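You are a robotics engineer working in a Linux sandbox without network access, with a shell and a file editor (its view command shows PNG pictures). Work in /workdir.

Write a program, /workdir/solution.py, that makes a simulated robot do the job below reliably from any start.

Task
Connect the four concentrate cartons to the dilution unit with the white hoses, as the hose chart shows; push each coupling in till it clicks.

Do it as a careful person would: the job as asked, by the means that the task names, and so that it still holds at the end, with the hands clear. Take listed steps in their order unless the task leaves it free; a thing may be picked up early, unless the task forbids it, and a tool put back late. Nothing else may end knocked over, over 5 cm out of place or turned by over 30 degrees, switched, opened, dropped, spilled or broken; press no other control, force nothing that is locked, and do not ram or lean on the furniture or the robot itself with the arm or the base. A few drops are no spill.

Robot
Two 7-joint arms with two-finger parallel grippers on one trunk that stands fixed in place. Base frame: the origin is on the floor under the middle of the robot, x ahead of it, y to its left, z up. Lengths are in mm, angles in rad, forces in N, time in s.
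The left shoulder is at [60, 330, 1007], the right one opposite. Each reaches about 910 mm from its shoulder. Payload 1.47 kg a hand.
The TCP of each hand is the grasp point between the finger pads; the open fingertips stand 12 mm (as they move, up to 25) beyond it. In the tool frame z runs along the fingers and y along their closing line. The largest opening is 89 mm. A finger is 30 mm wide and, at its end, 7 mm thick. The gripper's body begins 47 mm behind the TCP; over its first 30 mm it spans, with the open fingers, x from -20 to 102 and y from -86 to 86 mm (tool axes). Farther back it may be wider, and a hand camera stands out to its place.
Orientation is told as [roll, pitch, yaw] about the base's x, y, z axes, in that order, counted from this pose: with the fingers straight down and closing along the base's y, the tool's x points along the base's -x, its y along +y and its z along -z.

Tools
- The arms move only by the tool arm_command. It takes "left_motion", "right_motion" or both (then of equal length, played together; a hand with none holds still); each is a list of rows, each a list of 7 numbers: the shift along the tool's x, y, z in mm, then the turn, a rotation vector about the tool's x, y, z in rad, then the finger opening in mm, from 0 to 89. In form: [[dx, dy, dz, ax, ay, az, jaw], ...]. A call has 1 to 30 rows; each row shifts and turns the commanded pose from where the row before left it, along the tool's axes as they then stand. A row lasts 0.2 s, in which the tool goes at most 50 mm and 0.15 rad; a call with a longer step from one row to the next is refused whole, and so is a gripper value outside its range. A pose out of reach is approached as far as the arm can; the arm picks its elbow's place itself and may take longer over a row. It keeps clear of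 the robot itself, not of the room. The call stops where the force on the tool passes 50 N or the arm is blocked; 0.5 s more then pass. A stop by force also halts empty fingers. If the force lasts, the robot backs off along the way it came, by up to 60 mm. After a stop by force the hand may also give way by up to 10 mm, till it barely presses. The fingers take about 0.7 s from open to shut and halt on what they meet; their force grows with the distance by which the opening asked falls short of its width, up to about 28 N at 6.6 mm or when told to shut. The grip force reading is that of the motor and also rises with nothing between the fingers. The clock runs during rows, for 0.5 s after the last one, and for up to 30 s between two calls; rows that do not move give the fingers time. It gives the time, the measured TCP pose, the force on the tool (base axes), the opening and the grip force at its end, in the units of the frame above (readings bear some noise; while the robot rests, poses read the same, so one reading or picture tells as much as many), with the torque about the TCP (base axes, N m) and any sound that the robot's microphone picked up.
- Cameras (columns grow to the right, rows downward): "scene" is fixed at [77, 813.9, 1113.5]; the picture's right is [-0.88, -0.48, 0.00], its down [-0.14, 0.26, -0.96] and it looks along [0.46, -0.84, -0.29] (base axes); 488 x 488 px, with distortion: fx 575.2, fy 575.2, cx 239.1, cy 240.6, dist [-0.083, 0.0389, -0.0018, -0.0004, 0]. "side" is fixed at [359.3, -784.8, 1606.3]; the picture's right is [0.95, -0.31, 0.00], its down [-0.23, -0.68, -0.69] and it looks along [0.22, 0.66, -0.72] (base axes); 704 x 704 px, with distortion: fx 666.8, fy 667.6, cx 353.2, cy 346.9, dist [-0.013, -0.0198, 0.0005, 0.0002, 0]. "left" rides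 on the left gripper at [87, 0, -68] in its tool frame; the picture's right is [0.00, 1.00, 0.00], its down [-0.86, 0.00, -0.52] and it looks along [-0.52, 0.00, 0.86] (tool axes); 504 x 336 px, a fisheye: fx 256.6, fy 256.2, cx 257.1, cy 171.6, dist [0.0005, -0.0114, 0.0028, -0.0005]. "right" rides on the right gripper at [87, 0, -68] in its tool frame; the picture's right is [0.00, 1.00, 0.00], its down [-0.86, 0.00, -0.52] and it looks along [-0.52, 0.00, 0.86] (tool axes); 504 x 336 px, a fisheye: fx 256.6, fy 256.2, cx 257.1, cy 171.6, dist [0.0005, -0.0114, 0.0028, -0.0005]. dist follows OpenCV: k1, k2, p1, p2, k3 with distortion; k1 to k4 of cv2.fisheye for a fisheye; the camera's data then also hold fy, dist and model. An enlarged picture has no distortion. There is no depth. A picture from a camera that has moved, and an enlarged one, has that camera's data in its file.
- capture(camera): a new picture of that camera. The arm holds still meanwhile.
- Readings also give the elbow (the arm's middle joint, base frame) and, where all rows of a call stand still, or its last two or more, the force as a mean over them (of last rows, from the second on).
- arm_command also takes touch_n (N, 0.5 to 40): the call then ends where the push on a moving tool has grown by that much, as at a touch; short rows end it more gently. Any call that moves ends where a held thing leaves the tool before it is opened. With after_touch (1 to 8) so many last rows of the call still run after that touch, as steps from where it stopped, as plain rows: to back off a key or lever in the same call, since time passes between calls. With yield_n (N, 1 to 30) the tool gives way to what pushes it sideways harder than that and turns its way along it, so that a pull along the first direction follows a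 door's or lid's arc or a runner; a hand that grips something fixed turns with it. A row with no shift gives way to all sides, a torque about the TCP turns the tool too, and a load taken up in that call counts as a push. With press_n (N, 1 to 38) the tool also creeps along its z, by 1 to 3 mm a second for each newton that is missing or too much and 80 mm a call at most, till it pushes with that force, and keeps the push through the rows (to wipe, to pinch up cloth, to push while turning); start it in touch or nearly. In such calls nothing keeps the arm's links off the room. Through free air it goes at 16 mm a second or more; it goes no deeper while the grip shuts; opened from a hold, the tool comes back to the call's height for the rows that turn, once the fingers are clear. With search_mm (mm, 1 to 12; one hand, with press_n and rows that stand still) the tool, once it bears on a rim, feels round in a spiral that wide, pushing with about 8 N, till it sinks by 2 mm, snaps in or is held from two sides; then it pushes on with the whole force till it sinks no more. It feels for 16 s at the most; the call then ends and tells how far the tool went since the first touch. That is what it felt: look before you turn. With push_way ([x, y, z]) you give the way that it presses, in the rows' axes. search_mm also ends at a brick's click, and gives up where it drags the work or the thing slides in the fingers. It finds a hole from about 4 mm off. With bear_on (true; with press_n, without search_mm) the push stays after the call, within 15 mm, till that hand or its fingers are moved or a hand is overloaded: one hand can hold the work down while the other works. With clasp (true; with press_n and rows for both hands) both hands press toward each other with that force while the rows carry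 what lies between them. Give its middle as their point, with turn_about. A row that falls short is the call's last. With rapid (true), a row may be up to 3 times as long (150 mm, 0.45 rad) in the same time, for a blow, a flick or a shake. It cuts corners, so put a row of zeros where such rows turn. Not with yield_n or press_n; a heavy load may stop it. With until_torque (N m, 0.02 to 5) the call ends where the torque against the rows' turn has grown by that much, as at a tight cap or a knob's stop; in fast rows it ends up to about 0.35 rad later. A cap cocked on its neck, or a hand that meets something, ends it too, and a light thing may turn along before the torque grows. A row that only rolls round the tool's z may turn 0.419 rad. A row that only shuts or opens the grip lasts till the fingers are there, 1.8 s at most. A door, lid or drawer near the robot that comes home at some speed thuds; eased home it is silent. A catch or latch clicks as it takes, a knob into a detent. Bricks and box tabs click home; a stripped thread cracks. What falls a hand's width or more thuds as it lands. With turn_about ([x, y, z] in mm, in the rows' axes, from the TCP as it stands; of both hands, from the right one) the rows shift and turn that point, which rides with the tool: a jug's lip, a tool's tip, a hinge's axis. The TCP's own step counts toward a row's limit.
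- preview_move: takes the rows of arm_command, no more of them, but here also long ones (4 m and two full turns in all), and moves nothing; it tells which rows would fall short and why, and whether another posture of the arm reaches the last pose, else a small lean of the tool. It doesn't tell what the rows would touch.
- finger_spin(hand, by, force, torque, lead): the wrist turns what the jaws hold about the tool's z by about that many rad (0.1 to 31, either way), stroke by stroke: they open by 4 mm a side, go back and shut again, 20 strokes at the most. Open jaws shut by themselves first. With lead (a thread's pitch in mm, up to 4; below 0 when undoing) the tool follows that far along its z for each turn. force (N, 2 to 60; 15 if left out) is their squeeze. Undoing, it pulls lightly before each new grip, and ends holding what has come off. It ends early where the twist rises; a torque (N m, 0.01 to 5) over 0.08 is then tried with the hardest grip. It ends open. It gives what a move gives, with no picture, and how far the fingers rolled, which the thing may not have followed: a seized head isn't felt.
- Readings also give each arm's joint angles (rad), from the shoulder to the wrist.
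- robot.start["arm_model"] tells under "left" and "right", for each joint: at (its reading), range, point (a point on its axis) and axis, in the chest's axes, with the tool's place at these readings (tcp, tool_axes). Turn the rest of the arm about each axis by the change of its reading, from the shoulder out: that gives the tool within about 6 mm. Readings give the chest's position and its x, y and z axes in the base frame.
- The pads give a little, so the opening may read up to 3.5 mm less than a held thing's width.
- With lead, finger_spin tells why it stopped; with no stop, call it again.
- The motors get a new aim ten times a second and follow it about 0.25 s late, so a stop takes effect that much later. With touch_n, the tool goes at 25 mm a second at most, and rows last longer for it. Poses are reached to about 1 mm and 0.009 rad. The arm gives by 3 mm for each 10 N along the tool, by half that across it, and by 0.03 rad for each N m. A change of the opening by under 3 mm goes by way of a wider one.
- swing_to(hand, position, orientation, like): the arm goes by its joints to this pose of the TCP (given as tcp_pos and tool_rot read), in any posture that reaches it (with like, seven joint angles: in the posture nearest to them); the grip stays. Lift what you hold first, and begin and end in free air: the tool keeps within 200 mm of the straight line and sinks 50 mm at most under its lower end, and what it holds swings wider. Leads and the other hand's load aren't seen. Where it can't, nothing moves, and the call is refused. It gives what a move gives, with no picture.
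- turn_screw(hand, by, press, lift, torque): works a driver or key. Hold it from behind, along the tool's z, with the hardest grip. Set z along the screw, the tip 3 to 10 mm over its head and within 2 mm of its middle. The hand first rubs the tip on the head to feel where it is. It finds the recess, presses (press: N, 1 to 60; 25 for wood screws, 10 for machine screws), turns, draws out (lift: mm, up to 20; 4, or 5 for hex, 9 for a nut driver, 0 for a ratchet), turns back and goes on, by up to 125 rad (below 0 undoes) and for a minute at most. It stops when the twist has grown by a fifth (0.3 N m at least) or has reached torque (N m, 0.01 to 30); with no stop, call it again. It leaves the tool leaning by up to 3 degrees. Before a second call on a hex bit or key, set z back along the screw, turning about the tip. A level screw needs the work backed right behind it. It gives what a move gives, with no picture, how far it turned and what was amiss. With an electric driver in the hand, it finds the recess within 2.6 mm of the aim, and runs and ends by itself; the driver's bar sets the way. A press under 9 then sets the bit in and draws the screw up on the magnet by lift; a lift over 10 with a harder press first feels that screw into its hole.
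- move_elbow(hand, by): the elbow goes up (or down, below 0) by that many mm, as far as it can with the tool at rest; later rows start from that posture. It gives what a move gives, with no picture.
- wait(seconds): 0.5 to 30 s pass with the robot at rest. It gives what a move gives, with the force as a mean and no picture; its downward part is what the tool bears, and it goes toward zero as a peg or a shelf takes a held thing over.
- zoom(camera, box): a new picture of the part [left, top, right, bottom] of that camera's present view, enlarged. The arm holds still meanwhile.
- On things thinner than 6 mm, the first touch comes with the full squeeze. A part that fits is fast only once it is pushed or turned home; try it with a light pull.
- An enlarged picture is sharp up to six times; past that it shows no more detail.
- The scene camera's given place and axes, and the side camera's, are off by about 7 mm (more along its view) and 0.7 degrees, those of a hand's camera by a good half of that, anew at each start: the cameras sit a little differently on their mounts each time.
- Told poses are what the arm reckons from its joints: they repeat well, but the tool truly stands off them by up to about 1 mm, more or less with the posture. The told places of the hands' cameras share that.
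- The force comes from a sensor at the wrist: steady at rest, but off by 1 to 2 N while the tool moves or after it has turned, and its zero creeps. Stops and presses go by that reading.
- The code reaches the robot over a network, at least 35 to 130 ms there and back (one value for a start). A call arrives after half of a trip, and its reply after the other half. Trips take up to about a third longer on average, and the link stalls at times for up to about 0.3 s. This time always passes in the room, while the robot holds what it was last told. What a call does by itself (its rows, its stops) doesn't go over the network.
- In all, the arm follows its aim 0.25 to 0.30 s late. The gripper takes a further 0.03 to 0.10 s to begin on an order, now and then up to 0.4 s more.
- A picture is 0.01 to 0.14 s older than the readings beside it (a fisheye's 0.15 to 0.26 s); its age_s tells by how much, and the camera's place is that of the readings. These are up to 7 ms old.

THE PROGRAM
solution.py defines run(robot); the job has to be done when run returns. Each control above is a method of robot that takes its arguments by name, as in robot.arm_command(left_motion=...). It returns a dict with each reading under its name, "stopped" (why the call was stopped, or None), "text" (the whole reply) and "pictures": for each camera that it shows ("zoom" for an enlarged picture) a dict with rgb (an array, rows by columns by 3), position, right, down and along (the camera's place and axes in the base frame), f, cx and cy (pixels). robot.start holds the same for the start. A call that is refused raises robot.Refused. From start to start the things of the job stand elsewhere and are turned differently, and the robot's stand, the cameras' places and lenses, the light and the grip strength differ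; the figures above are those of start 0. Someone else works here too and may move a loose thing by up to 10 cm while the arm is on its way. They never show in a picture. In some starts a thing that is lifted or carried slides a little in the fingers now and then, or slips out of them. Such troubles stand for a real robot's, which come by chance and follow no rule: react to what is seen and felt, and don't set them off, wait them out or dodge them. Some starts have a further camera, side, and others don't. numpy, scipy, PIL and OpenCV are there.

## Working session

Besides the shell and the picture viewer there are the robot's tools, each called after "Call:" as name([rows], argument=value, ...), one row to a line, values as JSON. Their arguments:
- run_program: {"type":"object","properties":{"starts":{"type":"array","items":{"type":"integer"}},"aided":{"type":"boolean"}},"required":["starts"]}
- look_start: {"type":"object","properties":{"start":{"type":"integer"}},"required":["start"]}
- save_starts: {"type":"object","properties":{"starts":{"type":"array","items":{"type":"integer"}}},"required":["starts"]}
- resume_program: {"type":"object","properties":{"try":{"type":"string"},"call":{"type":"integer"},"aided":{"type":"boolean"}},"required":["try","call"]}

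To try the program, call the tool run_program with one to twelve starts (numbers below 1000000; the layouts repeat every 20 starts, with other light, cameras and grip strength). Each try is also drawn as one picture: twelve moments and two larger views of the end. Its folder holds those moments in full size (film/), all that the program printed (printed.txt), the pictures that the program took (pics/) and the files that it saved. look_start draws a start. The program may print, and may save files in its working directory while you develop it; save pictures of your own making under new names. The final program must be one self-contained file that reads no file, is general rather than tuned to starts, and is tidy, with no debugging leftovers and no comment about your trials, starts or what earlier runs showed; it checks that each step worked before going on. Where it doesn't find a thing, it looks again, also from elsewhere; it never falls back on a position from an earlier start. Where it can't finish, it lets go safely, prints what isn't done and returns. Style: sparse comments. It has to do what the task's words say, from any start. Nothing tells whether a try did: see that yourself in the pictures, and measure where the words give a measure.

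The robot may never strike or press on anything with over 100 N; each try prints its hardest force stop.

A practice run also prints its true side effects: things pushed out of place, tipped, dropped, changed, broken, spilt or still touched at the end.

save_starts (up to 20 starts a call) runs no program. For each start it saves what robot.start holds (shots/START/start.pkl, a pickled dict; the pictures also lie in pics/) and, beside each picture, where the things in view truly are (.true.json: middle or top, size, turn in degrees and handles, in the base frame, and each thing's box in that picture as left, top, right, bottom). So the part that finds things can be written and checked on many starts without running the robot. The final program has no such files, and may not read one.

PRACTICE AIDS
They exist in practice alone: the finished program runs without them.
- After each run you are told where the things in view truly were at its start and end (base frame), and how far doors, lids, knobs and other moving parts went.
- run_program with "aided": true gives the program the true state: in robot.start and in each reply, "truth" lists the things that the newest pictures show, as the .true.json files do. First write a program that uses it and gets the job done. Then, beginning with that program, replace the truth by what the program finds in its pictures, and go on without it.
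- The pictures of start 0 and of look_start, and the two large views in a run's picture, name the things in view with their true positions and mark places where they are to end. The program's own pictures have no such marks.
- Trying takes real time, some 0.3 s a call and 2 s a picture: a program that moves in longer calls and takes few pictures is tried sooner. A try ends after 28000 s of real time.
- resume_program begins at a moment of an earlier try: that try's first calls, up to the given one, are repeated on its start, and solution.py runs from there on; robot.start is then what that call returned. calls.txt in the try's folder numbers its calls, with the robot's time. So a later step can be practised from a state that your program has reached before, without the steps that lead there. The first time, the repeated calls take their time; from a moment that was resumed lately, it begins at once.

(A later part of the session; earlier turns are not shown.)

View /workdir/v/scene_0.png

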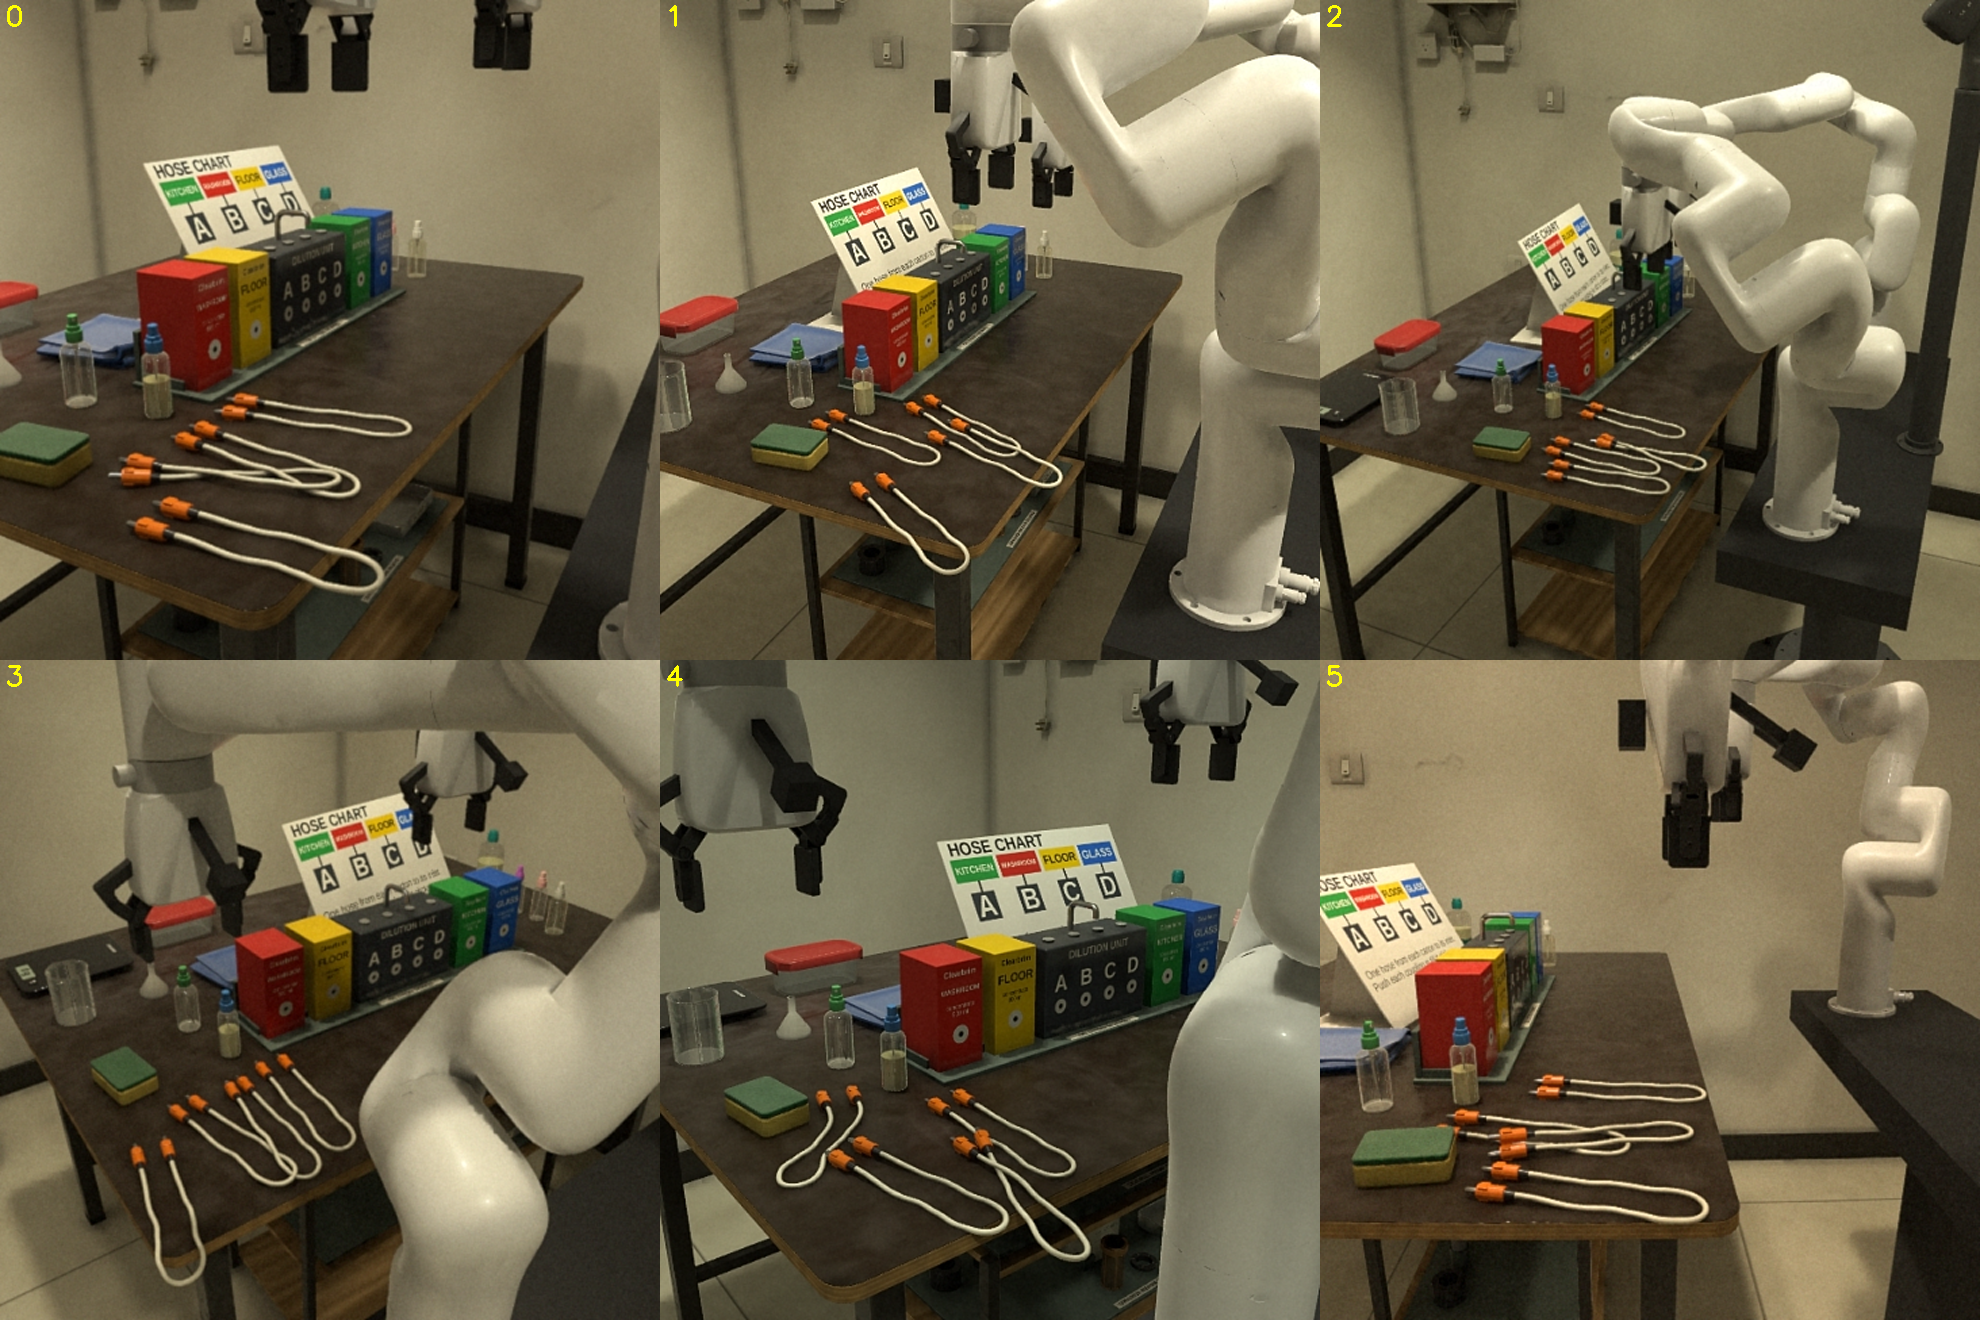

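View /workdir/v/side_0.png

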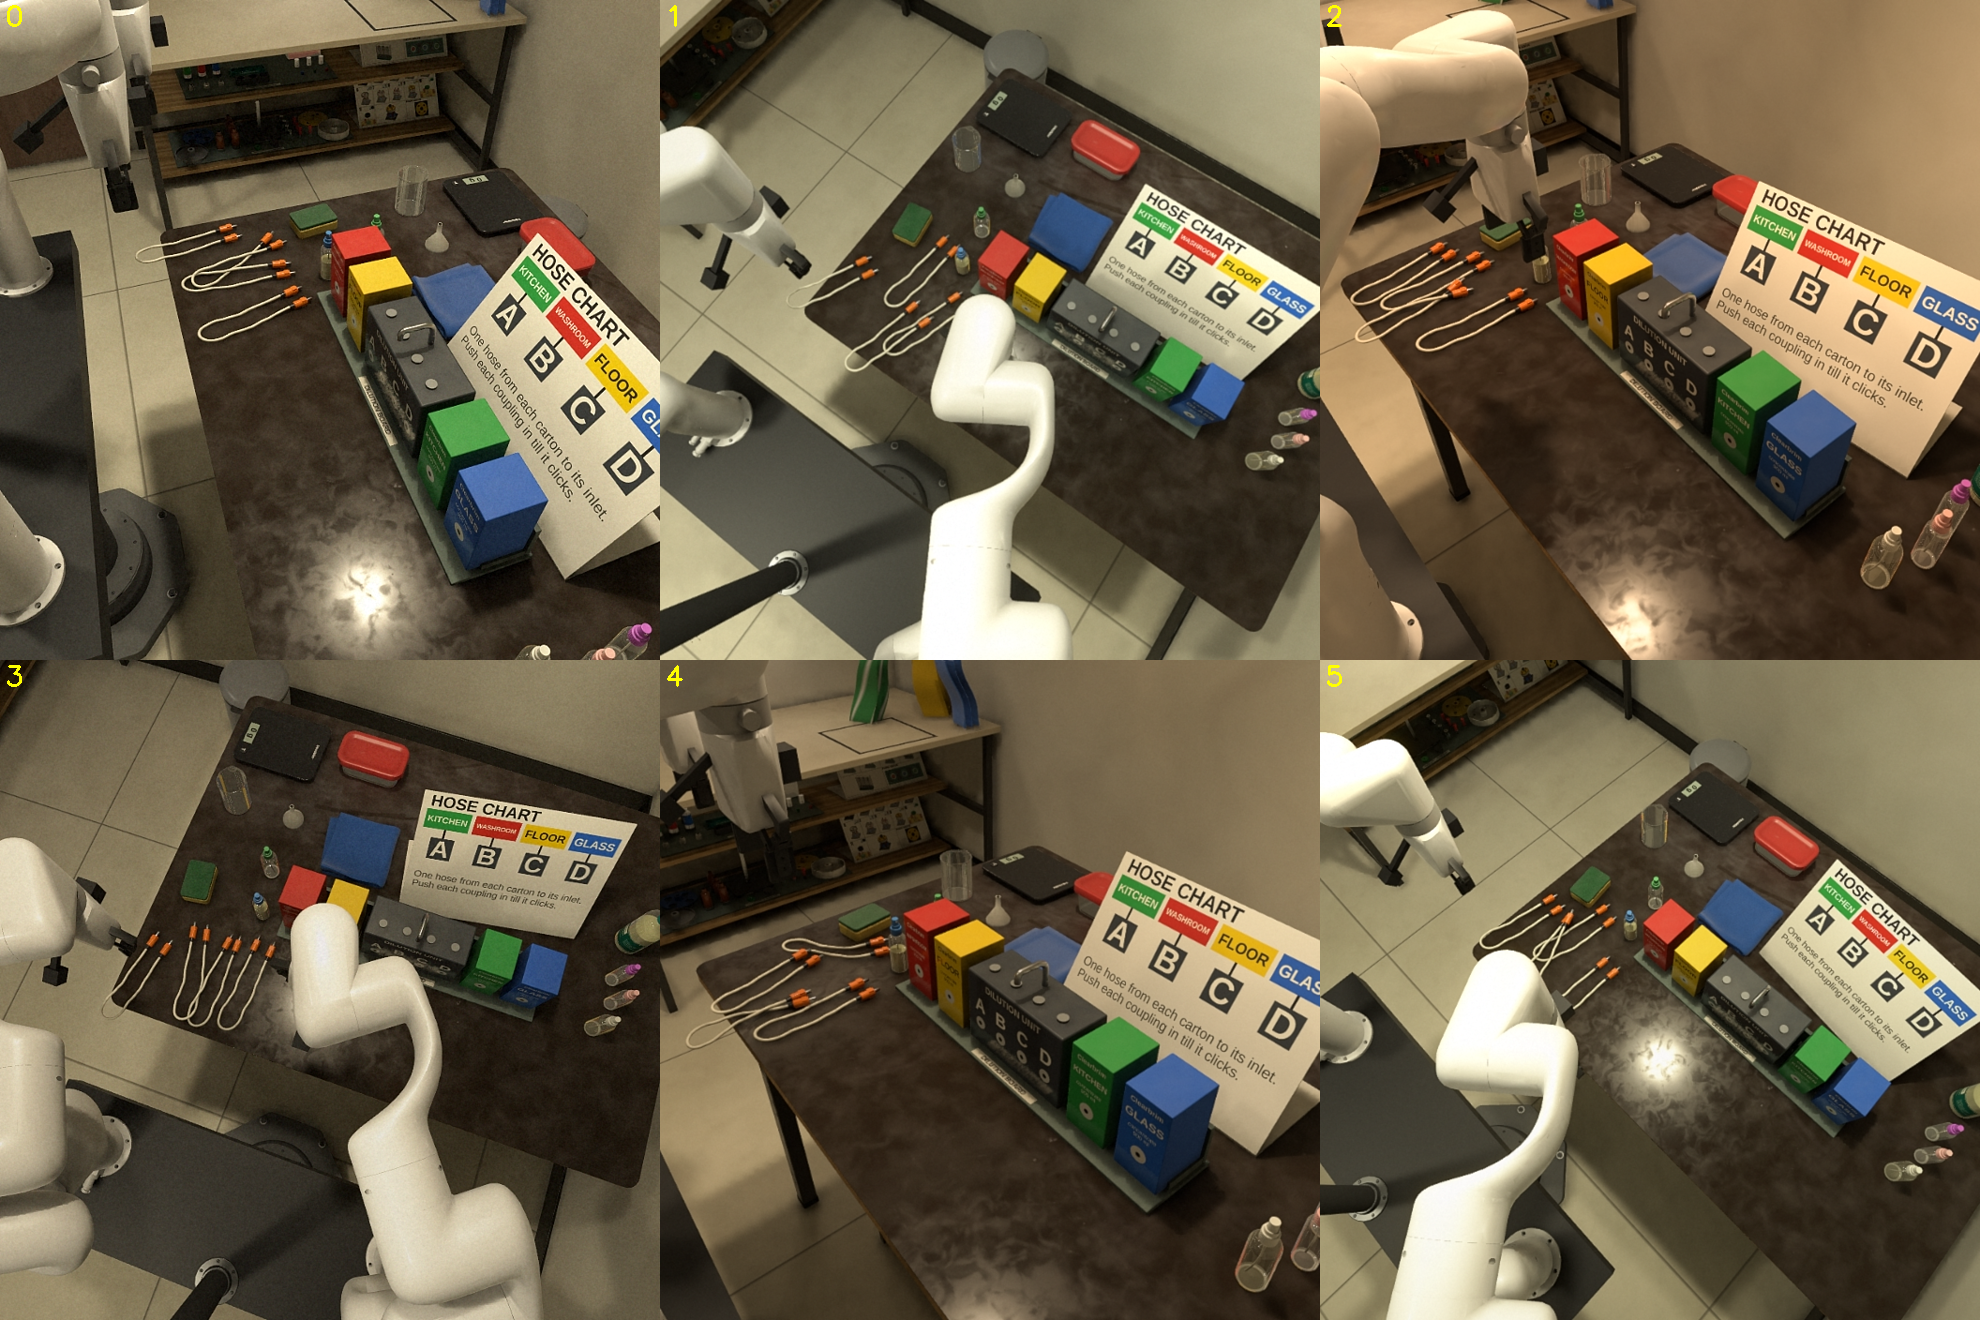

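```bash
cd /workdir; cat > mont2.py <<'E'
import pickle,numpy as np,cv2,json
from PIL import Image
S=[pickle.load(open(f'shots/{i}/start.pkl','rb')) for i in range(20)]
ims=[]
for i in range(6,20):
    im=cv2.resize(S[i]['pictures']['side']['rgb'],(480,480),interpolation=cv2.INTER_AREA)
    cv2.putText(im,str(i),(5,25),0,0.9,(255,255,0),2); ims.append(im)
while len(ims)%4: ims.append(ims[0]*0)
Image.fromarray(np.vstack([np.hstack(ims[j:j+4]) for j in range(0,len(ims),4)])).save(f'v/m.png')
for i in range(20):
    seen={}
    for c in S[i]['pictures']:
        for t in json.load(open(f'shots/{i}/pics/000_{c}.true.json'))['things']:
            seen[(t['name'],tuple(t['centre']))]=t
    print(i,[ (tuple(int(x) for x in t['centre']),int(t['yaw'])%180-90) for k,t in seen.items() if 'coupling' in k[0]])
    for k,t in seen.items():
        if 'hose' not in k[0] and 'button' not in k[0]: t.pop('box',0); print('     ',*t.values())
E
python3 mont2.py
```

```text
0 [((498, 365, 737), 5), ((501, 326, 737), 5), ((575, 300, 739), 40), ((591, 272, 738), 12), ((580, 208, 738), -7), ((580, 174, 737), -3), ((580, 119, 737), 13), ((589, 81, 737), 13)]
      blue spray head [670.0, 150.0, 805.0] [21.0, 21.0, 51.0] 0.0 0 [780.0, 831.0]
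1 [((542, 316, 737), -28), ((524, 282, 738), -28), ((697, 184, 737), -8), ((692, 145, 737), -8), ((517, 141, 737), -14), ((503, 92, 738), -19), ((595, 71, 737), -20), ((581, 34, 737), -21)]
      yellow concentrate carton [700.0, -94.0, 813.0] [76.0, 90.0, 150.0] -90.0 0 [738.0, 888.0]
      dilution unit [700.0, -260.0, 834.0] [220.0, 90.0, 191.0] -90.0 0 [738.0, 929.0]
      red concentrate carton [700.0, 2.0, 813.0] [76.0, 90.0, 150.0] -90.0 0 [738.0, 888.0]
2 [((501, 368, 737), 10), ((508, 329, 737), 10), ((544, 292, 737), 2), ((546, 253, 737), 2), ((469, 229, 740), 12), ((470, 208, 738), -15), ((549, 134, 737), -1), ((547, 95, 737), 0)]
      yellow concentrate carton [644.0, -71.0, 813.0] [76.0, 90.0, 150.0] -92.0 0 [738.0, 888.0]
      red concentrate carton [647.0, 25.0, 813.0] [76.0, 90.0, 150.0] -92.0 0 [738.0, 888.0]
      dilution unit [639.0, -237.0, 834.0] [220.0, 90.0, 191.0] -92.0 0 [738.0, 929.0]
3 [((520, 419, 737), -13), ((512, 381, 737), -13), ((571, 337, 737), 12), ((575, 305, 737), 15), ((572, 250, 738), -7), ((574, 227, 737), 0), ((590, 187, 737), -4), ((587, 148, 737), -4)]
      blue spray head [670.0, 200.0, 805.0] [21.0, 21.0, 51.0] 0.0 0 [780.0, 831.0]
      yellow concentrate carton [700.0, 6.0, 813.0] [76.0, 90.0, 150.0] -90.0 0 [738.0, 888.0]
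      dilution unit [700.0, -160.0, 834.0] [220.0, 90.0, 191.0] -90.0 0 [738.0, 929.0]
4 [((678, 299, 737), -16), ((668, 262, 737), -16), ((533, 355, 737), 10), ((543, 318, 737), 14), ((473, 232, 738), 0), ((469, 209, 739), -20), ((574, 197, 737), 2), ((575, 158, 737), 2)]
      sponge [690.0, 370.0, 746.0] [[650.0, 334.0, 733.0], [739.0, 346.0, 733.0], [730.0, 406.0, 747.0], [642.0, 393.0, 759.0]] 762.0
      blue spray head [670.0, 200.0, 805.0] [21.0, 21.0, 51.0] 0.0 0 [780.0, 831.0]
      yellow concentrate carton [700.0, 6.0, 813.0] [76.0, 90.0, 150.0] -90.0 0 [738.0, 888.0]
5 [((641, 274, 737), -11), ((634, 236, 737), -11), ((634, 196, 738), 11), ((635, 188, 753), 22), ((717, 153, 737), -9), ((704, 113, 737), -6), ((614, 42, 737), -3), ((612, 3, 737), -3)]
      blue spray head [720.0, 50.0, 805.0] [21.0, 21.0, 51.0] 0.0 0 [780.0, 831.0]
      sponge [740.0, 220.0, 746.0] [[700.0, 184.0, 733.0], [789.0, 196.0, 733.0], [780.0, 256.0, 747.0], [692.0, 243.0, 759.0]] 762.0
      blue-topped spray bottle [720.0, 50.0, 776.0] [32.0, 32.0, 92.0] 0.0 0 [730.0, 822.0]
6 [((450, 348, 739), 49), ((475, 316, 738), 20), ((526, 217, 737), -6), ((529, 195, 737), 0), ((463, 165, 738), 24), ((476, 139, 738), 23), ((549, 86, 738), -4), ((546, 43, 738), -6)]
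      yellow concentrate carton [649.0, -113.0, 813.0] [76.0, 90.0, 150.0] -91.0 0 [738.0, 888.0]
      red concentrate carton [651.0, -17.0, 813.0] [76.0, 90.0, 150.0] -91.0 0 [738.0, 888.0]
      dilution unit [645.0, -279.0, 834.0] [220.0, 90.0, 191.0] -91.0 0 [738.0, 929.0]
7 [((569, 276, 737), -11), ((561, 238, 737), -11), ((744, 142, 737), 25), ((761, 107, 737), 25), ((646, 118, 737), 4), ((650, 79, 737), 5), ((560, 40, 737), -7), ((555, 1, 737), -7)]
8 [((466, 318, 737), -5), ((462, 280, 737), -5), ((545, 244, 737), -3), ((543, 205, 737), -3), ((455, 165, 737), 10), ((462, 127, 737), 10), ((536, 92, 737), -21), ((522, 55, 737), -21)]
      blue spray head [620.0, 100.0, 805.0] [21.0, 21.0, 51.0] 0.0 0 [780.0, 831.0]
      red concentrate carton [650.0, 2.0, 813.0] [76.0, 90.0, 150.0] -90.0 0 [738.0, 888.0]
      yellow concentrate carton [650.0, -94.0, 813.0] [76.0, 90.0, 150.0] -90.0 0 [738.0, 888.0]
9 [((531, 417, 737), -10), ((524, 379, 737), -10), ((539, 336, 737), 1), ((540, 297, 737), 1), ((535, 253, 737), -8), ((529, 214, 737), -8), ((555, 173, 737), 5), ((558, 134, 737), 5)]
      yellow concentrate carton [700.0, 6.0, 813.0] [76.0, 90.0, 150.0] -90.0 0 [738.0, 888.0]
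      red concentrate carton [700.0, 102.0, 813.0] [76.0, 90.0, 150.0] -90.0 0 [738.0, 888.0]
      blue spray head [670.0, 200.0, 805.0] [21.0, 21.0, 51.0] 0.0 0 [780.0, 831.0]
10 [((508, 317, 737), -5), ((504, 278, 737), -5), ((611, 198, 737), 7), ((615, 159, 737), 7), ((483, 166, 738), 10), ((483, 123, 737), 8), ((560, 123, 737), -2), ((559, 84, 737), -2)]
      red concentrate carton [611.0, -25.0, 813.0] [76.0, 90.0, 150.0] -89.0 0 [738.0, 888.0]
      yellow concentrate carton [612.0, -121.0, 813.0] [76.0, 90.0, 150.0] -89.0 0 [738.0, 888.0]
      blue spray head [620.0, 100.0, 805.0] [21.0, 21.0, 51.0] 0.0 0 [780.0, 831.0]
11 [((578, 147, 737), 4), ((581, 108, 737), 4), ((461, 190, 737), -14), ((451, 152, 737), -14), ((504, 108, 738), -9), ((498, 69, 737), -9), ((383, 18, 737), 17), ((394, -19, 737), 17)]
      blue spray head [570.0, 50.0, 805.0] [21.0, 21.0, 51.0] 0.0 0 [780.0, 831.0]
      yellow concentrate carton [600.0, -144.0, 813.0] [76.0, 90.0, 150.0] -90.0 0 [738.0, 888.0]
      red concentrate carton [600.0, -48.0, 813.0] [76.0, 90.0, 150.0] -90.0 0 [738.0, 888.0]
12 [((616, 377, 737), -14), ((606, 339, 737), -14), ((535, 287, 737), 17), ((549, 248, 738), 19), ((645, 224, 737), -6), ((645, 201, 738), 0), ((620, 115, 737), 34), ((642, 83, 737), 34)]
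13 [((572, 330, 737), -9), ((566, 292, 737), -9), ((626, 236, 737), -1), ((625, 197, 737), -2), ((515, 137, 738), -14), ((503, 110, 739), -37), ((518, 77, 737), 30), ((538, 43, 737), 30)]
      red concentrate carton [694.0, -24.0, 813.0] [76.0, 90.0, 150.0] -87.0 0 [738.0, 888.0]
      yellow concentrate carton [699.0, -120.0, 813.0] [76.0, 90.0, 150.0] -87.0 0 [738.0, 888.0]
14 [((584, 285, 737), 3), ((586, 246, 737), 3), ((508, 193, 737), 6), ((512, 154, 737), 6), ((707, 141, 737), -35), ((685, 109, 737), -35), ((503, 38, 737), 9), ((508, -1, 737), 9)]
      blue spray head [670.0, 50.0, 805.0] [21.0, 21.0, 51.0] 0.0 0 [780.0, 831.0]
      sponge [690.0, 220.0, 746.0] [[650.0, 184.0, 733.0], [739.0, 196.0, 733.0], [730.0, 256.0, 747.0], [642.0, 243.0, 759.0]] 762.0
      blue-topped spray bottle [670.0, 50.0, 776.0] [32.0, 32.0, 92.0] 0.0 0 [730.0, 822.0]
15 [((476, 316, 737), 3), ((478, 277, 737), 3), ((564, 205, 738), 16), ((576, 168, 738), 15), ((458, 97, 752), -28), ((467, 116, 738), -1), ((473, 94, 737), 4), ((476, 55, 737), 4)]
      yellow concentrate carton [600.0, -94.0, 813.0] [76.0, 90.0, 150.0] -90.0 0 [738.0, 888.0]
      red concentrate carton [600.0, 2.0, 813.0] [76.0, 90.0, 150.0] -90.0 0 [738.0, 888.0]
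      blue spray head [570.0, 100.0, 805.0] [21.0, 21.0, 51.0] 0.0 0 [780.0, 831.0]
16 [((615, 275, 737), -5), ((612, 236, 737), -5), ((725, 140, 737), 11), ((732, 101, 737), 11), ((604, 120, 737), -12), ((595, 82, 737), -13), ((609, 30, 737), -19), ((596, -6, 737), -18)]
17 [((473, 214, 737), 2), ((474, 175, 737), 2), ((470, 87, 737), 3), ((472, 48, 737), 3), ((600, 98, 738), 8), ((605, 59, 738), 8), ((528, -17, 737), -2), ((527, -56, 737), -2)]
      blue spray head [620.0, 0.0, 805.0] [21.0, 21.0, 51.0] 0.0 0 [780.0, 831.0]
      sponge [640.0, 170.0, 746.0] [[600.0, 134.0, 733.0], [689.0, 147.0, 733.0], [680.0, 206.0, 747.0], [591.0, 193.0, 759.0]] 762.0
      blue-topped spray bottle [620.0, 0.0, 776.0] [32.0, 32.0, 92.0] 0.0 0 [730.0, 822.0]
18 [((594, 264, 737), -8), ((589, 225, 737), -8), ((576, 187, 737), -2), ((575, 148, 737), -2), ((513, 136, 738), 10), ((520, 108, 739), 23), ((582, 26, 737), -21), ((564, -8, 737), -21)]
      blue spray head [670.0, 50.0, 805.0] [21.0, 21.0, 51.0] 0.0 0 [780.0, 831.0]
      sponge [690.0, 220.0, 746.0] [[650.0, 184.0, 733.0], [739.0, 197.0, 733.0], [730.0, 256.0, 747.0], [641.0, 243.0, 759.0]] 762.0
      blue-topped spray bottle [670.0, 50.0, 776.0] [32.0, 32.0, 92.0] 0.0 0 [730.0, 822.0]
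19 [((481, 281, 737), -2), ((480, 242, 737), -2), ((497, 205, 737), 2), ((498, 166, 737), 2), ((523, 126, 737), 13), ((532, 88, 737), 13), ((489, 41, 737), 2), ((490, 2, 737), 2)]
      blue spray head [620.0, 50.0, 805.0] [21.0, 21.0, 51.0] 0.0 0 [780.0, 831.0]
      yellow concentrate carton [650.0, -144.0, 813.0] [76.0, 90.0, 150.0] -90.0 0 [738.0, 888.0]
      red concentrate carton [650.0, -48.0, 813.0] [76.0, 90.0, 150.0] -90.0 0 [738.0, 888.0]
```

View /workdir/v/m.png

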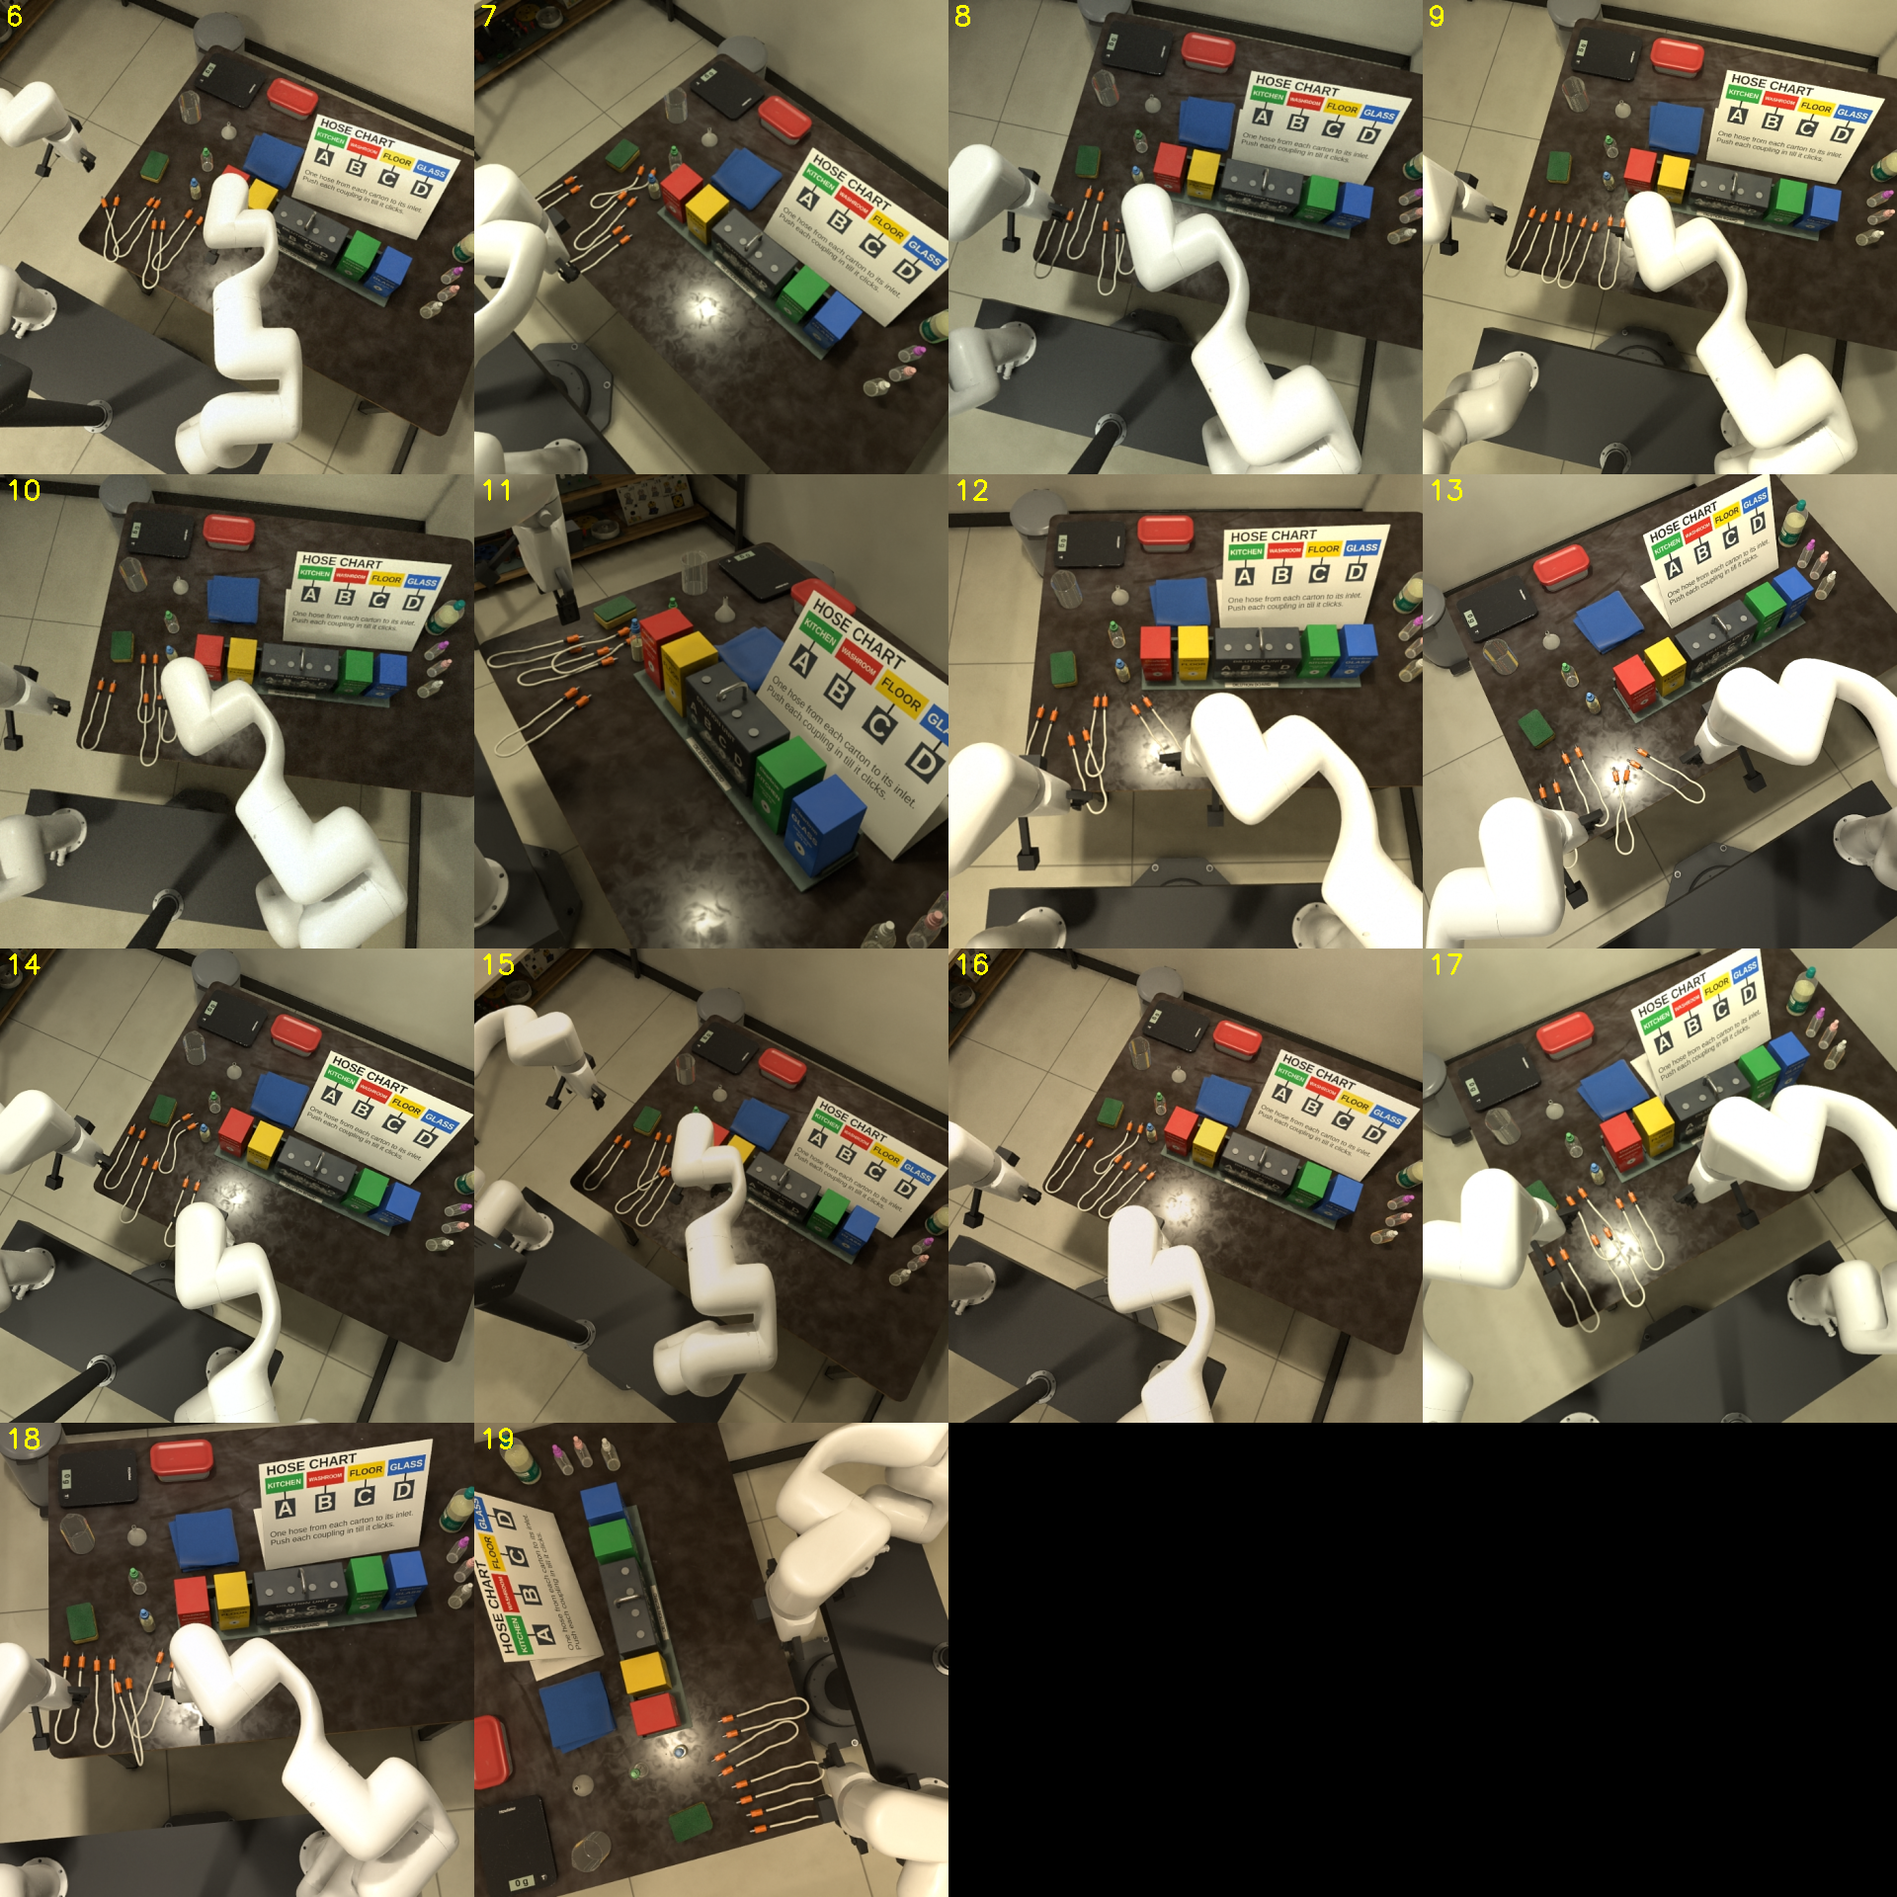

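```bash
cd /workdir; cat > base.py <<'E'
import numpy as np, cv2, pickle
from scipy.spatial.transform import Rotation as Rot
R0 = np.diag([-1.0, 1.0, -1.0])
def rot_of(rpy): return Rot.from_euler('xyz', rpy).as_matrix() @ R0
def tool_rot(yaw, lean): return rot_of([0, -lean, yaw])
class Rig:
    def __init__(s, robot):
        s.r = robot; s.last = robot.start
        s.jaw = {h: robot.start[h+'_width'] if robot.start[h+'_gripper_force']<5 else 0 for h in ('left','right')}
    def pose(s, h): return np.array(s.last[h+'_tcp_pos'], float), rot_of(s.last[h+'_tool_rot'])
    def rows(s, h, way, step=45, turn=0.14):
        p, R = s.pose(h); out = []
        for w in way:
            q = np.array(w[0], float); Q = R if w[1] is None else w[1]
            if len(w) > 2: s.jaw[h] = w[2]
            rv = Rot.from_matrix(R.T @ Q).as_rotvec()
            n = max(1, int(np.ceil(max(np.linalg.norm(q-p)/step, np.linalg.norm(rv)/turn))))
            dR = Rot.from_rotvec(rv/n).as_matrix()
            for i in range(n):
                out.append([*map(float, R.T @ (q-p)/n), *map(float, rv/n), float(s.jaw[h])]); R = R @ dR
            p = q
        return out
    def go(s, h, *way, step=45, turn=0.14, **kw):
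        rows = s.rows(h, way, step, turn)
        for i in range(0, len(rows), 30):
            s.last = s.r.arm_command(**{h+'_motion': rows[i:i+30]}, **kw)
            if s.last['stopped']: print('STOP', s.last['stopped']); break
        s.show(h)
        return s.last
    def cmd(s, h, rows, **kw):
        s.last = s.r.arm_command(**{h+'_motion': rows}, **kw); s.jaw[h]=rows[-1][6]; s.show(h); return s.last
    def show(s,h):
        l=s.last
        print(l['time_s'],h,l[h+'_tcp_pos'],l[h+'_tool_rot'],'F',l[h+'_wrist_force'],'w',l[h+'_width'],l[h+'_gripper_force'],l['stopped'],{k:v for k,v in l.items() if not k.startswith(('left_','right_','chest')) and k not in('text','pictures','truth','time_s','stopped','arm_model')})
def project(pic, P):
    d = np.asarray(P, float) - pic['position']
    x, y, z = d @ pic['right'], d @ pic['down'], d @ pic['along']
    if pic.get('model') == 'fisheye':
        r = np.hypot(x, y) + 1e-9; t = np.arctan2(r, z); k = pic['dist']
        g = t*(1+k[0]*t**2+k[1]*t**4+k[2]*t**6+k[3]*t**8)/r
        a, b = x*g, y*g
    else:
        a, b = x/z, y/z
        if pic.get('model') == 'radial':
            k=pic['dist']; r2=a*a+b*b; g=1+k[0]*r2+k[1]*r2*r2
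            a,b=a*g+2*k[2]*a*b+k[3]*(r2+2*a*a), b*g+k[2]*(r2+2*b*b)+2*k[3]*a*b
    return np.stack([pic['f']*a+pic['cx'], pic.get('fy', pic['f'])*b+pic['cy']], -1)
def zoom_at(robot, cam, pic, P, half):
    u,v=project(pic,P); H,W=pic['rgb'].shape[:2]
    u=np.clip(u,half,W-half); v=np.clip(v,half,H-half)
    return robot.zoom(camera=cam, box=[int(u-half),int(v-half),int(u+half),int(v+half)])
E
cat > e1.py <<'E'
def run(robot):
    g=Rig(robot)
    r=g.go('left',([585,100,800],tool_rot(0.2,0),30))
    print(r['text']); print(r.keys(), r['pictures'].keys())
    c=robot.capture(camera='left'); print(c['text'], c.keys())
    z=zoom_at(robot,'left',c['pictures']['left'],[585,100,737],80)
    print(z['text']); print({k:(v if k!='rgb' else v.shape) for k,v in z['pictures']['zoom'].items()})
    z=robot.zoom(camera='left',box=[0,0,504,336])
    print({k:(v if k!='rgb' else v.shape) for k,v in z['pictures']['zoom'].items()})
    g.go('left',([400,300,1000],tool_rot(0.,0),30))
    r=g.go('right',([500,-200,900],tool_rot(0,0.45),89))
    c=robot.capture(camera='right')
    r=g.go('right',([580,-200,830],tool_rot(0,0.3),15))
    c=robot.capture(camera='right')
    z=robot.zoom(camera='right',box=[152,136,352,336])
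    zoom_at(robot,'scene',robot.start['pictures']['scene'],[560,-200,880],70)
    print(r.get('truth'))
E
cat base.py e1.py > solution.py
```

```text
(no output)
```

Call:
run_program(starts=[0], aided=true)

```text
start 0: the program ran to its end; ended at 11 s after 11 calls; force stops 0; side effects: none; picture: runs/002_start0/film.png
truly, at the start (base frame, mm): white suction hose middle [380.0, 335.0, 733.0]; orange hose coupling middle [498.0, 365.0, 737.0], turned -85.0 degrees; orange hose coupling middle [501.0, 326.0, 737.0], turned -85.0 degrees; white suction hose middle [476.0, 239.0, 737.0]; orange hose coupling middle [575.0, 300.0, 739.0], turned 130.0 degrees; orange hose coupling middle [591.0, 272.0, 738.0], turned 102.0 degrees; white suction hose middle [461.0, 202.0, 735.0]; orange hose coupling middle [580.0, 208.0, 738.0], turned -97.0 degrees; orange hose coupling middle [580.0, 174.0, 737.0], turned -93.0 degrees; white suction hose middle [468.0, 73.0, 734.0]; orange hose coupling middle [580.0, 119.0, 737.0], turned -77.0 degrees; orange hose coupling middle [589.0, 81.0, 737.0], turned -77.0 degrees; blue spray button middle [670.0, 150.0, 837.0], slid to -0.0 (shut 0.0, open 5.0); blue spray head middle [670.0, 150.0, 805.0], turned 0.0 degrees
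truly, at the end (base frame, mm): white suction hose middle [380.0, 335.0, 733.0]; orange hose coupling middle [498.0, 365.0, 737.0], turned -85.0 degrees; orange hose coupling middle [501.0, 326.0, 737.0], turned -85.0 degrees; white suction hose middle [476.0, 239.0, 737.0]; orange hose coupling middle [575.0, 300.0, 739.0], turned 130.0 degrees; orange hose coupling middle [591.0, 272.0, 738.0], turned 102.0 degrees; white suction hose middle [461.0, 202.0, 735.0]; orange hose coupling middle [580.0, 208.0, 738.0], turned -97.0 degrees; orange hose coupling middle [580.0, 174.0, 737.0], turned -93.0 degrees; white suction hose middle [468.0, 73.0, 734.0]; orange hose coupling middle [580.0, 119.0, 737.0], turned -77.0 degrees; orange hose coupling middle [589.0, 81.0, 737.0], turned -77.0 degrees; dilution unit middle [700.0, -210.0, 834.0], turned -90.0 degrees; dilution board middle [693.0, -210.0, 769.0], turned -90.0 degrees; yellow concentrate carton middle [700.0, -44.0, 813.0], turned -90.0 degrees; green concentrate carton middle [700.0, -376.0, 813.0], turned -90.0 degrees
truly, parts that move: blue spray button slides from 0 (shut) to 5 (open) mm: -0 at the start, -0 to -0 on the way, -0 at the end
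.0, 733.0], 'corners': [[302.0, 315.0, 732.0], [478.0, 324.0, 737.0], [474.0, 363.0, 737.0], [300.0, 349.0, 731.0]], 'top_z': 737.0}, {'name': 'orange hose coupling', 'centre': [498.0, 365.0, 737.0], 'size': [15.0, 15.0, 51.0], 'yaw': -85.0, 'tilt': 90, 'foot_top_z': [730.0, 745.0]}, {'name': 'orange hose coupling', 'centre': [501.0, 326.0, 737.0], 'size': [15.0, 15.0, 51.0], 'yaw': -85.0, 'tilt': 90, 'foot_top_z': [730.0, 745.0]}, {'name': 'white suction hose', 'centre': [476.0, 239.0, 737.0], 'corners': [[403.0, 195.0, 735.0], [568.0, 267.0, 737.0], [557.0, 285.0, 736.0], [398.0, 223.0, 739.0]], 'top_z': 740.0}, {'name': 'orange hose coupling', 'centre': [575.0, 300.0, 739.0], 'size': [15.0, 15.0, 51.0], 'yaw': 130.0, 'tilt': 97, 'foot_top_z': [727.0, 751.0]}, {'name': 'orange hose coupling', 'centre': [591.0, 272.0, 738.0], 'size': [15.0, 15.0, 51.0], 'yaw': 102.0, 'tilt': 91, 'foot_top_z': [729.0, 746.0]}, {'name': 'white suction hose', 'centre': [461.0, 202.0, 735.0], 'corners': [[556.0, 175.0, 737.0], [557.0, 211.0, 739.0], [383.0, 228.0, 733.0], [378.0, 198.0, 733.0]], 'top_z': 740.0}, {'name': 'orange hose coupling', 'centre': [580.0, 208.0, 738.0], 'size': [15.0, 15.0, 51.0], 'yaw': -97.0, 'tilt': 87, 'foot_top_z': [729.0, 747.0]}, {'name': 'orange hose coupling', 'centre': [580.0, 174.0, 737.0], 'size': [15.0, 15.0, 51.0], 'yaw': -93.0, 'tilt': 90, 'foot_top_z': [730.0, 745.0]}, {'name': 'white suction hose', 'centre': [468.0, 73.0, 734.0], 'corners': [[393.0, 42.0, 733.0], [566.0, 76.0, 737.0], [557.0, 114.0, 737.0], [382.0, 69.0, 733.0]], 'top_z': 737.0}, {'name': 'orange hose coupling', 'centre': [580.0, 119.0, 737.0], 'size': [15.0, 15.0, 51.0], 'yaw': -77.0, 'tilt': 90, 'foot_top_z': [730.0, 745.0]}, {'name': 'orange hose coupling', 'centre': [589.0, 81.0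, 737.0], 'size': [15.0, 15.0, 51.0], 'yaw': -77.0, 'tilt': 90, 'foot_top_z': [730.0, 745.0]}, {'name': 'dilution unit', 'centre': [700.0, -210.0, 834.0], 'size': [220.0, 90.0, 191.0], 'yaw': -90.0, 'tilt': 0, 'foot_top_z': [738.0, 929.0]}, {'name': 'dilution board', 'centre': [693.0, -210.0, 769.0], 'size': [620.0, 130.0, 78.0], 'yaw': -90.0, 'tilt': 0, 'foot_top_z': [730.0, 808.0]}, {'name': 'yellow concentrate carton', 'centre': [700.0, -44.0, 813.0], 'size': [76.0, 90.0, 150.0], 'yaw': -90.0, 'tilt': 0, 'foot_top_z': [738.0, 888.0]}, {'name': 'green concentrate carton', 'centre': [700.0, -376.0, 813.0], 'size': [76.0, 90.0, 150.0], 'yaw': -90.0, 'tilt': 0, 'foot_top_z': [738.0, 888.0]}]
```

```bash
cd /workdir; ls runs/002_start0 runs/002_start0/pics; cut -c1-500 runs/002_start0/printed.txt | head -70; cat runs/002_start0/calls.txt | cut -c1-200
cat > m.py <<'E'
import sys,cv2,numpy as np,os
# usage: m.py cols width files...
cols=int(sys.argv[1]); W=int(sys.argv[2]); ims=[]
for f in sys.argv[3:]:
    im=cv2.imread(f); im=cv2.resize(im,(W,int(im.shape[0]*W/im.shape[1])),interpolation=cv2.INTER_AREA if im.shape[1]>W else cv2.INTER_CUBIC)
    cv2.putText(im,os.path.basename(f)[:-4],(4,16),0,0.5,(0,255,255),1); ims.append(im)
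rows=[]
for j in range(0,len(ims),cols):
    r=ims[j:j+cols]; H=max(i.shape[0] for i in r)
    r=[np.pad(i,((0,H-i.shape[0]),(0,0),(0,0))) for i in r]
    while len(r)<cols: r.append(r[0]*0)
    rows.append(np.hstack(r))
cv2.imwrite('/workdir/v/m.png',np.vstack(rows))
E
```

```text
runs/002_start0:
calls.txt
film
film.png
pics
printed.txt
solution.py

runs/002_start0/pics:
000_left.json
000_left.png
000_right.json
000_right.png
000_scene.json
000_scene.png
000_side.json
000_side.png
002_left.json
002_left.png
003_zoom.json
003_zoom.png
004_zoom.json
004_zoom.png
008_right.json
008_right.png
010_right.json
010_right.png
011_zoom.json
011_zoom.png
012_zoom.json
012_zoom.png
3.7 left [585.3, 100.9, 800.3] [0.0, 0.0, 0.206] F [0.1, -0.2, 0.0] w 30.1 0.1 None {"left joints allow a turn about the tool's z of": [1.047, -2.618]}
time_s: 3.7
left_tcp_pos: [585.3, 100.9, 800.3]
left_tool_rot: [0.0, 0.0, 0.206]
left_wrist_force: [0.1, -0.2, 0.0]
left_torque: [0.02, 0.01, 0.0]
left_width: 30.1
left_gripper_force: 0.1
left_joint angles: [0.586, 0.555, -0.197, 1.794, 0.143, 0.806, -2.618]
left_elbow: [231.0, 229.2, 1229.0]
right_tcp_pos: [319.3, -23.3, 1138.4]
right_tool_rot: [0.0, 0.0, 0.0]
right_wrist_force: [-0.3, 0.0, 0.3]
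right_torque: [-0.01, -0.05, 0.01]
right_width: 88.7
right_gripper_force: 0.0
right_joint angles: [0.77, -0.232, 0.084, 1.792, 0.019, 1.581, -2.292]
right_elbow: [44.8, -338.0, 1303.8]
left joints allow a turn about the tool's z of: [1.047, -2.618]
chest position: [0.1, -0.1, 1007.0]
chest axes: [[1.0, -0.0001, 0.0], [0.0001, 1.0, 0.0], [0.0, 0.0, 1.0]]
dict_keys(['stopped', 'text', 'time_s', 'left_tcp_pos', 'left_tool_rot', 'left_wrist_force', 'left_torque', 'left_width', 'left_gripper_force', 'left_joint angles', 'left_elbow', 'right_tcp_pos', 'right_tool_rot', 'right_wrist_force', 'right_torque', 'right_width', 'right_gripper_force', 'right_joint angles', 'right_elbow', "left joints allow a turn about the tool's z of", 'chest position', 'chest axes', 'truth', 'pictures']) dict_keys([])
taken dict_keys(['stopped', 'text', 'taken', 'truth', 'pictures'])
2.91 times; it has an f, cx and cy of its own
{'position': array([499.8,  82.7, 867.8]), 'right': array([-2.038e-01,  9.790e-01, -9.000e-04]), 'down': array([0.8379, 0.175 , 0.5169]), 'along': array([ 0.5062,  0.1045, -0.856 ]), 'f': 747.2, 'cx': 255.4, 'cy': 216.9, 'age_s': 0.174, 'rgb': (504, 504, 3)}
{'position': array([499.8,  82.6, 867.8]), 'right': array([-0.2037,  0.979 , -0.001 ]), 'down': array([0.8379, 0.1749, 0.5171]), 'along': array([ 0.5064,  0.1044, -0.856 ]), 'f': 117.5, 'cx': 251.8, 'cy': 251.8, 'age_s': 0.171, 'rgb': (504, 504, 3)}
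6.4 left [400.5, 300.5, 1000.2] [-0.003, -0.002, -0.005] F [0.4, 0.0, -0.3] w 30.1 0.1 None {"left joints allow a turn about the tool's z of": [1.222, -6.283]}
8.8 right [499.0, -199.8, 900.1] [-0.001, -0.443, 0.004] F [0.1, 0.0, 0.6] w 88.7 0.1 None {"right joints allow a turn about the tool's z of": [6.283, -0.698]}
10.4 right [581.3, -200.2, 829.7] [-0.002, -0.307, -0.003] F [-0.2, 0.0, 0.1] w 14.3 0.0 None {"right joints allow a turn about the tool's z of": [6.283, -1.047]}
[{'name': 'white suction hose', 'centre': [380.0, 335.0, 733.0], 'corners': [[302.0, 315.0, 732.0], [478.0, 324.0, 737.0], [474.0, 363.0, 737.0], [300.0, 349.0, 731.0]], 'top_z': 737.0}, {'name': 'orange hose coupling', 'centre': [498.0, 365.0, 737.0], 'size': [15.0, 15.0, 51.0], 'yaw': -85.0, 'tilt': 90, 'foot_top_z': [730.0, 745.0]}, {'name': 'orange hose coupling', 'centre': [501.0, 326.0, 737.0], 'size': [15.0, 15.0, 51.0], 'yaw': -85.0, 'tilt': 90, 'foot_top_z': [730.0, 745.0]}, {'name': 'w
1 3.7 s arm_command
2 3.8 s capture
3 3.9 s zoom
4 4.1 s zoom
5 6.4 s arm_command
6 8.8 s arm_command
7 8.9 s capture
8 10.4 s arm_command
9 10.5 s capture
10 10.6 s zoom
11 10.8 s zoom
```

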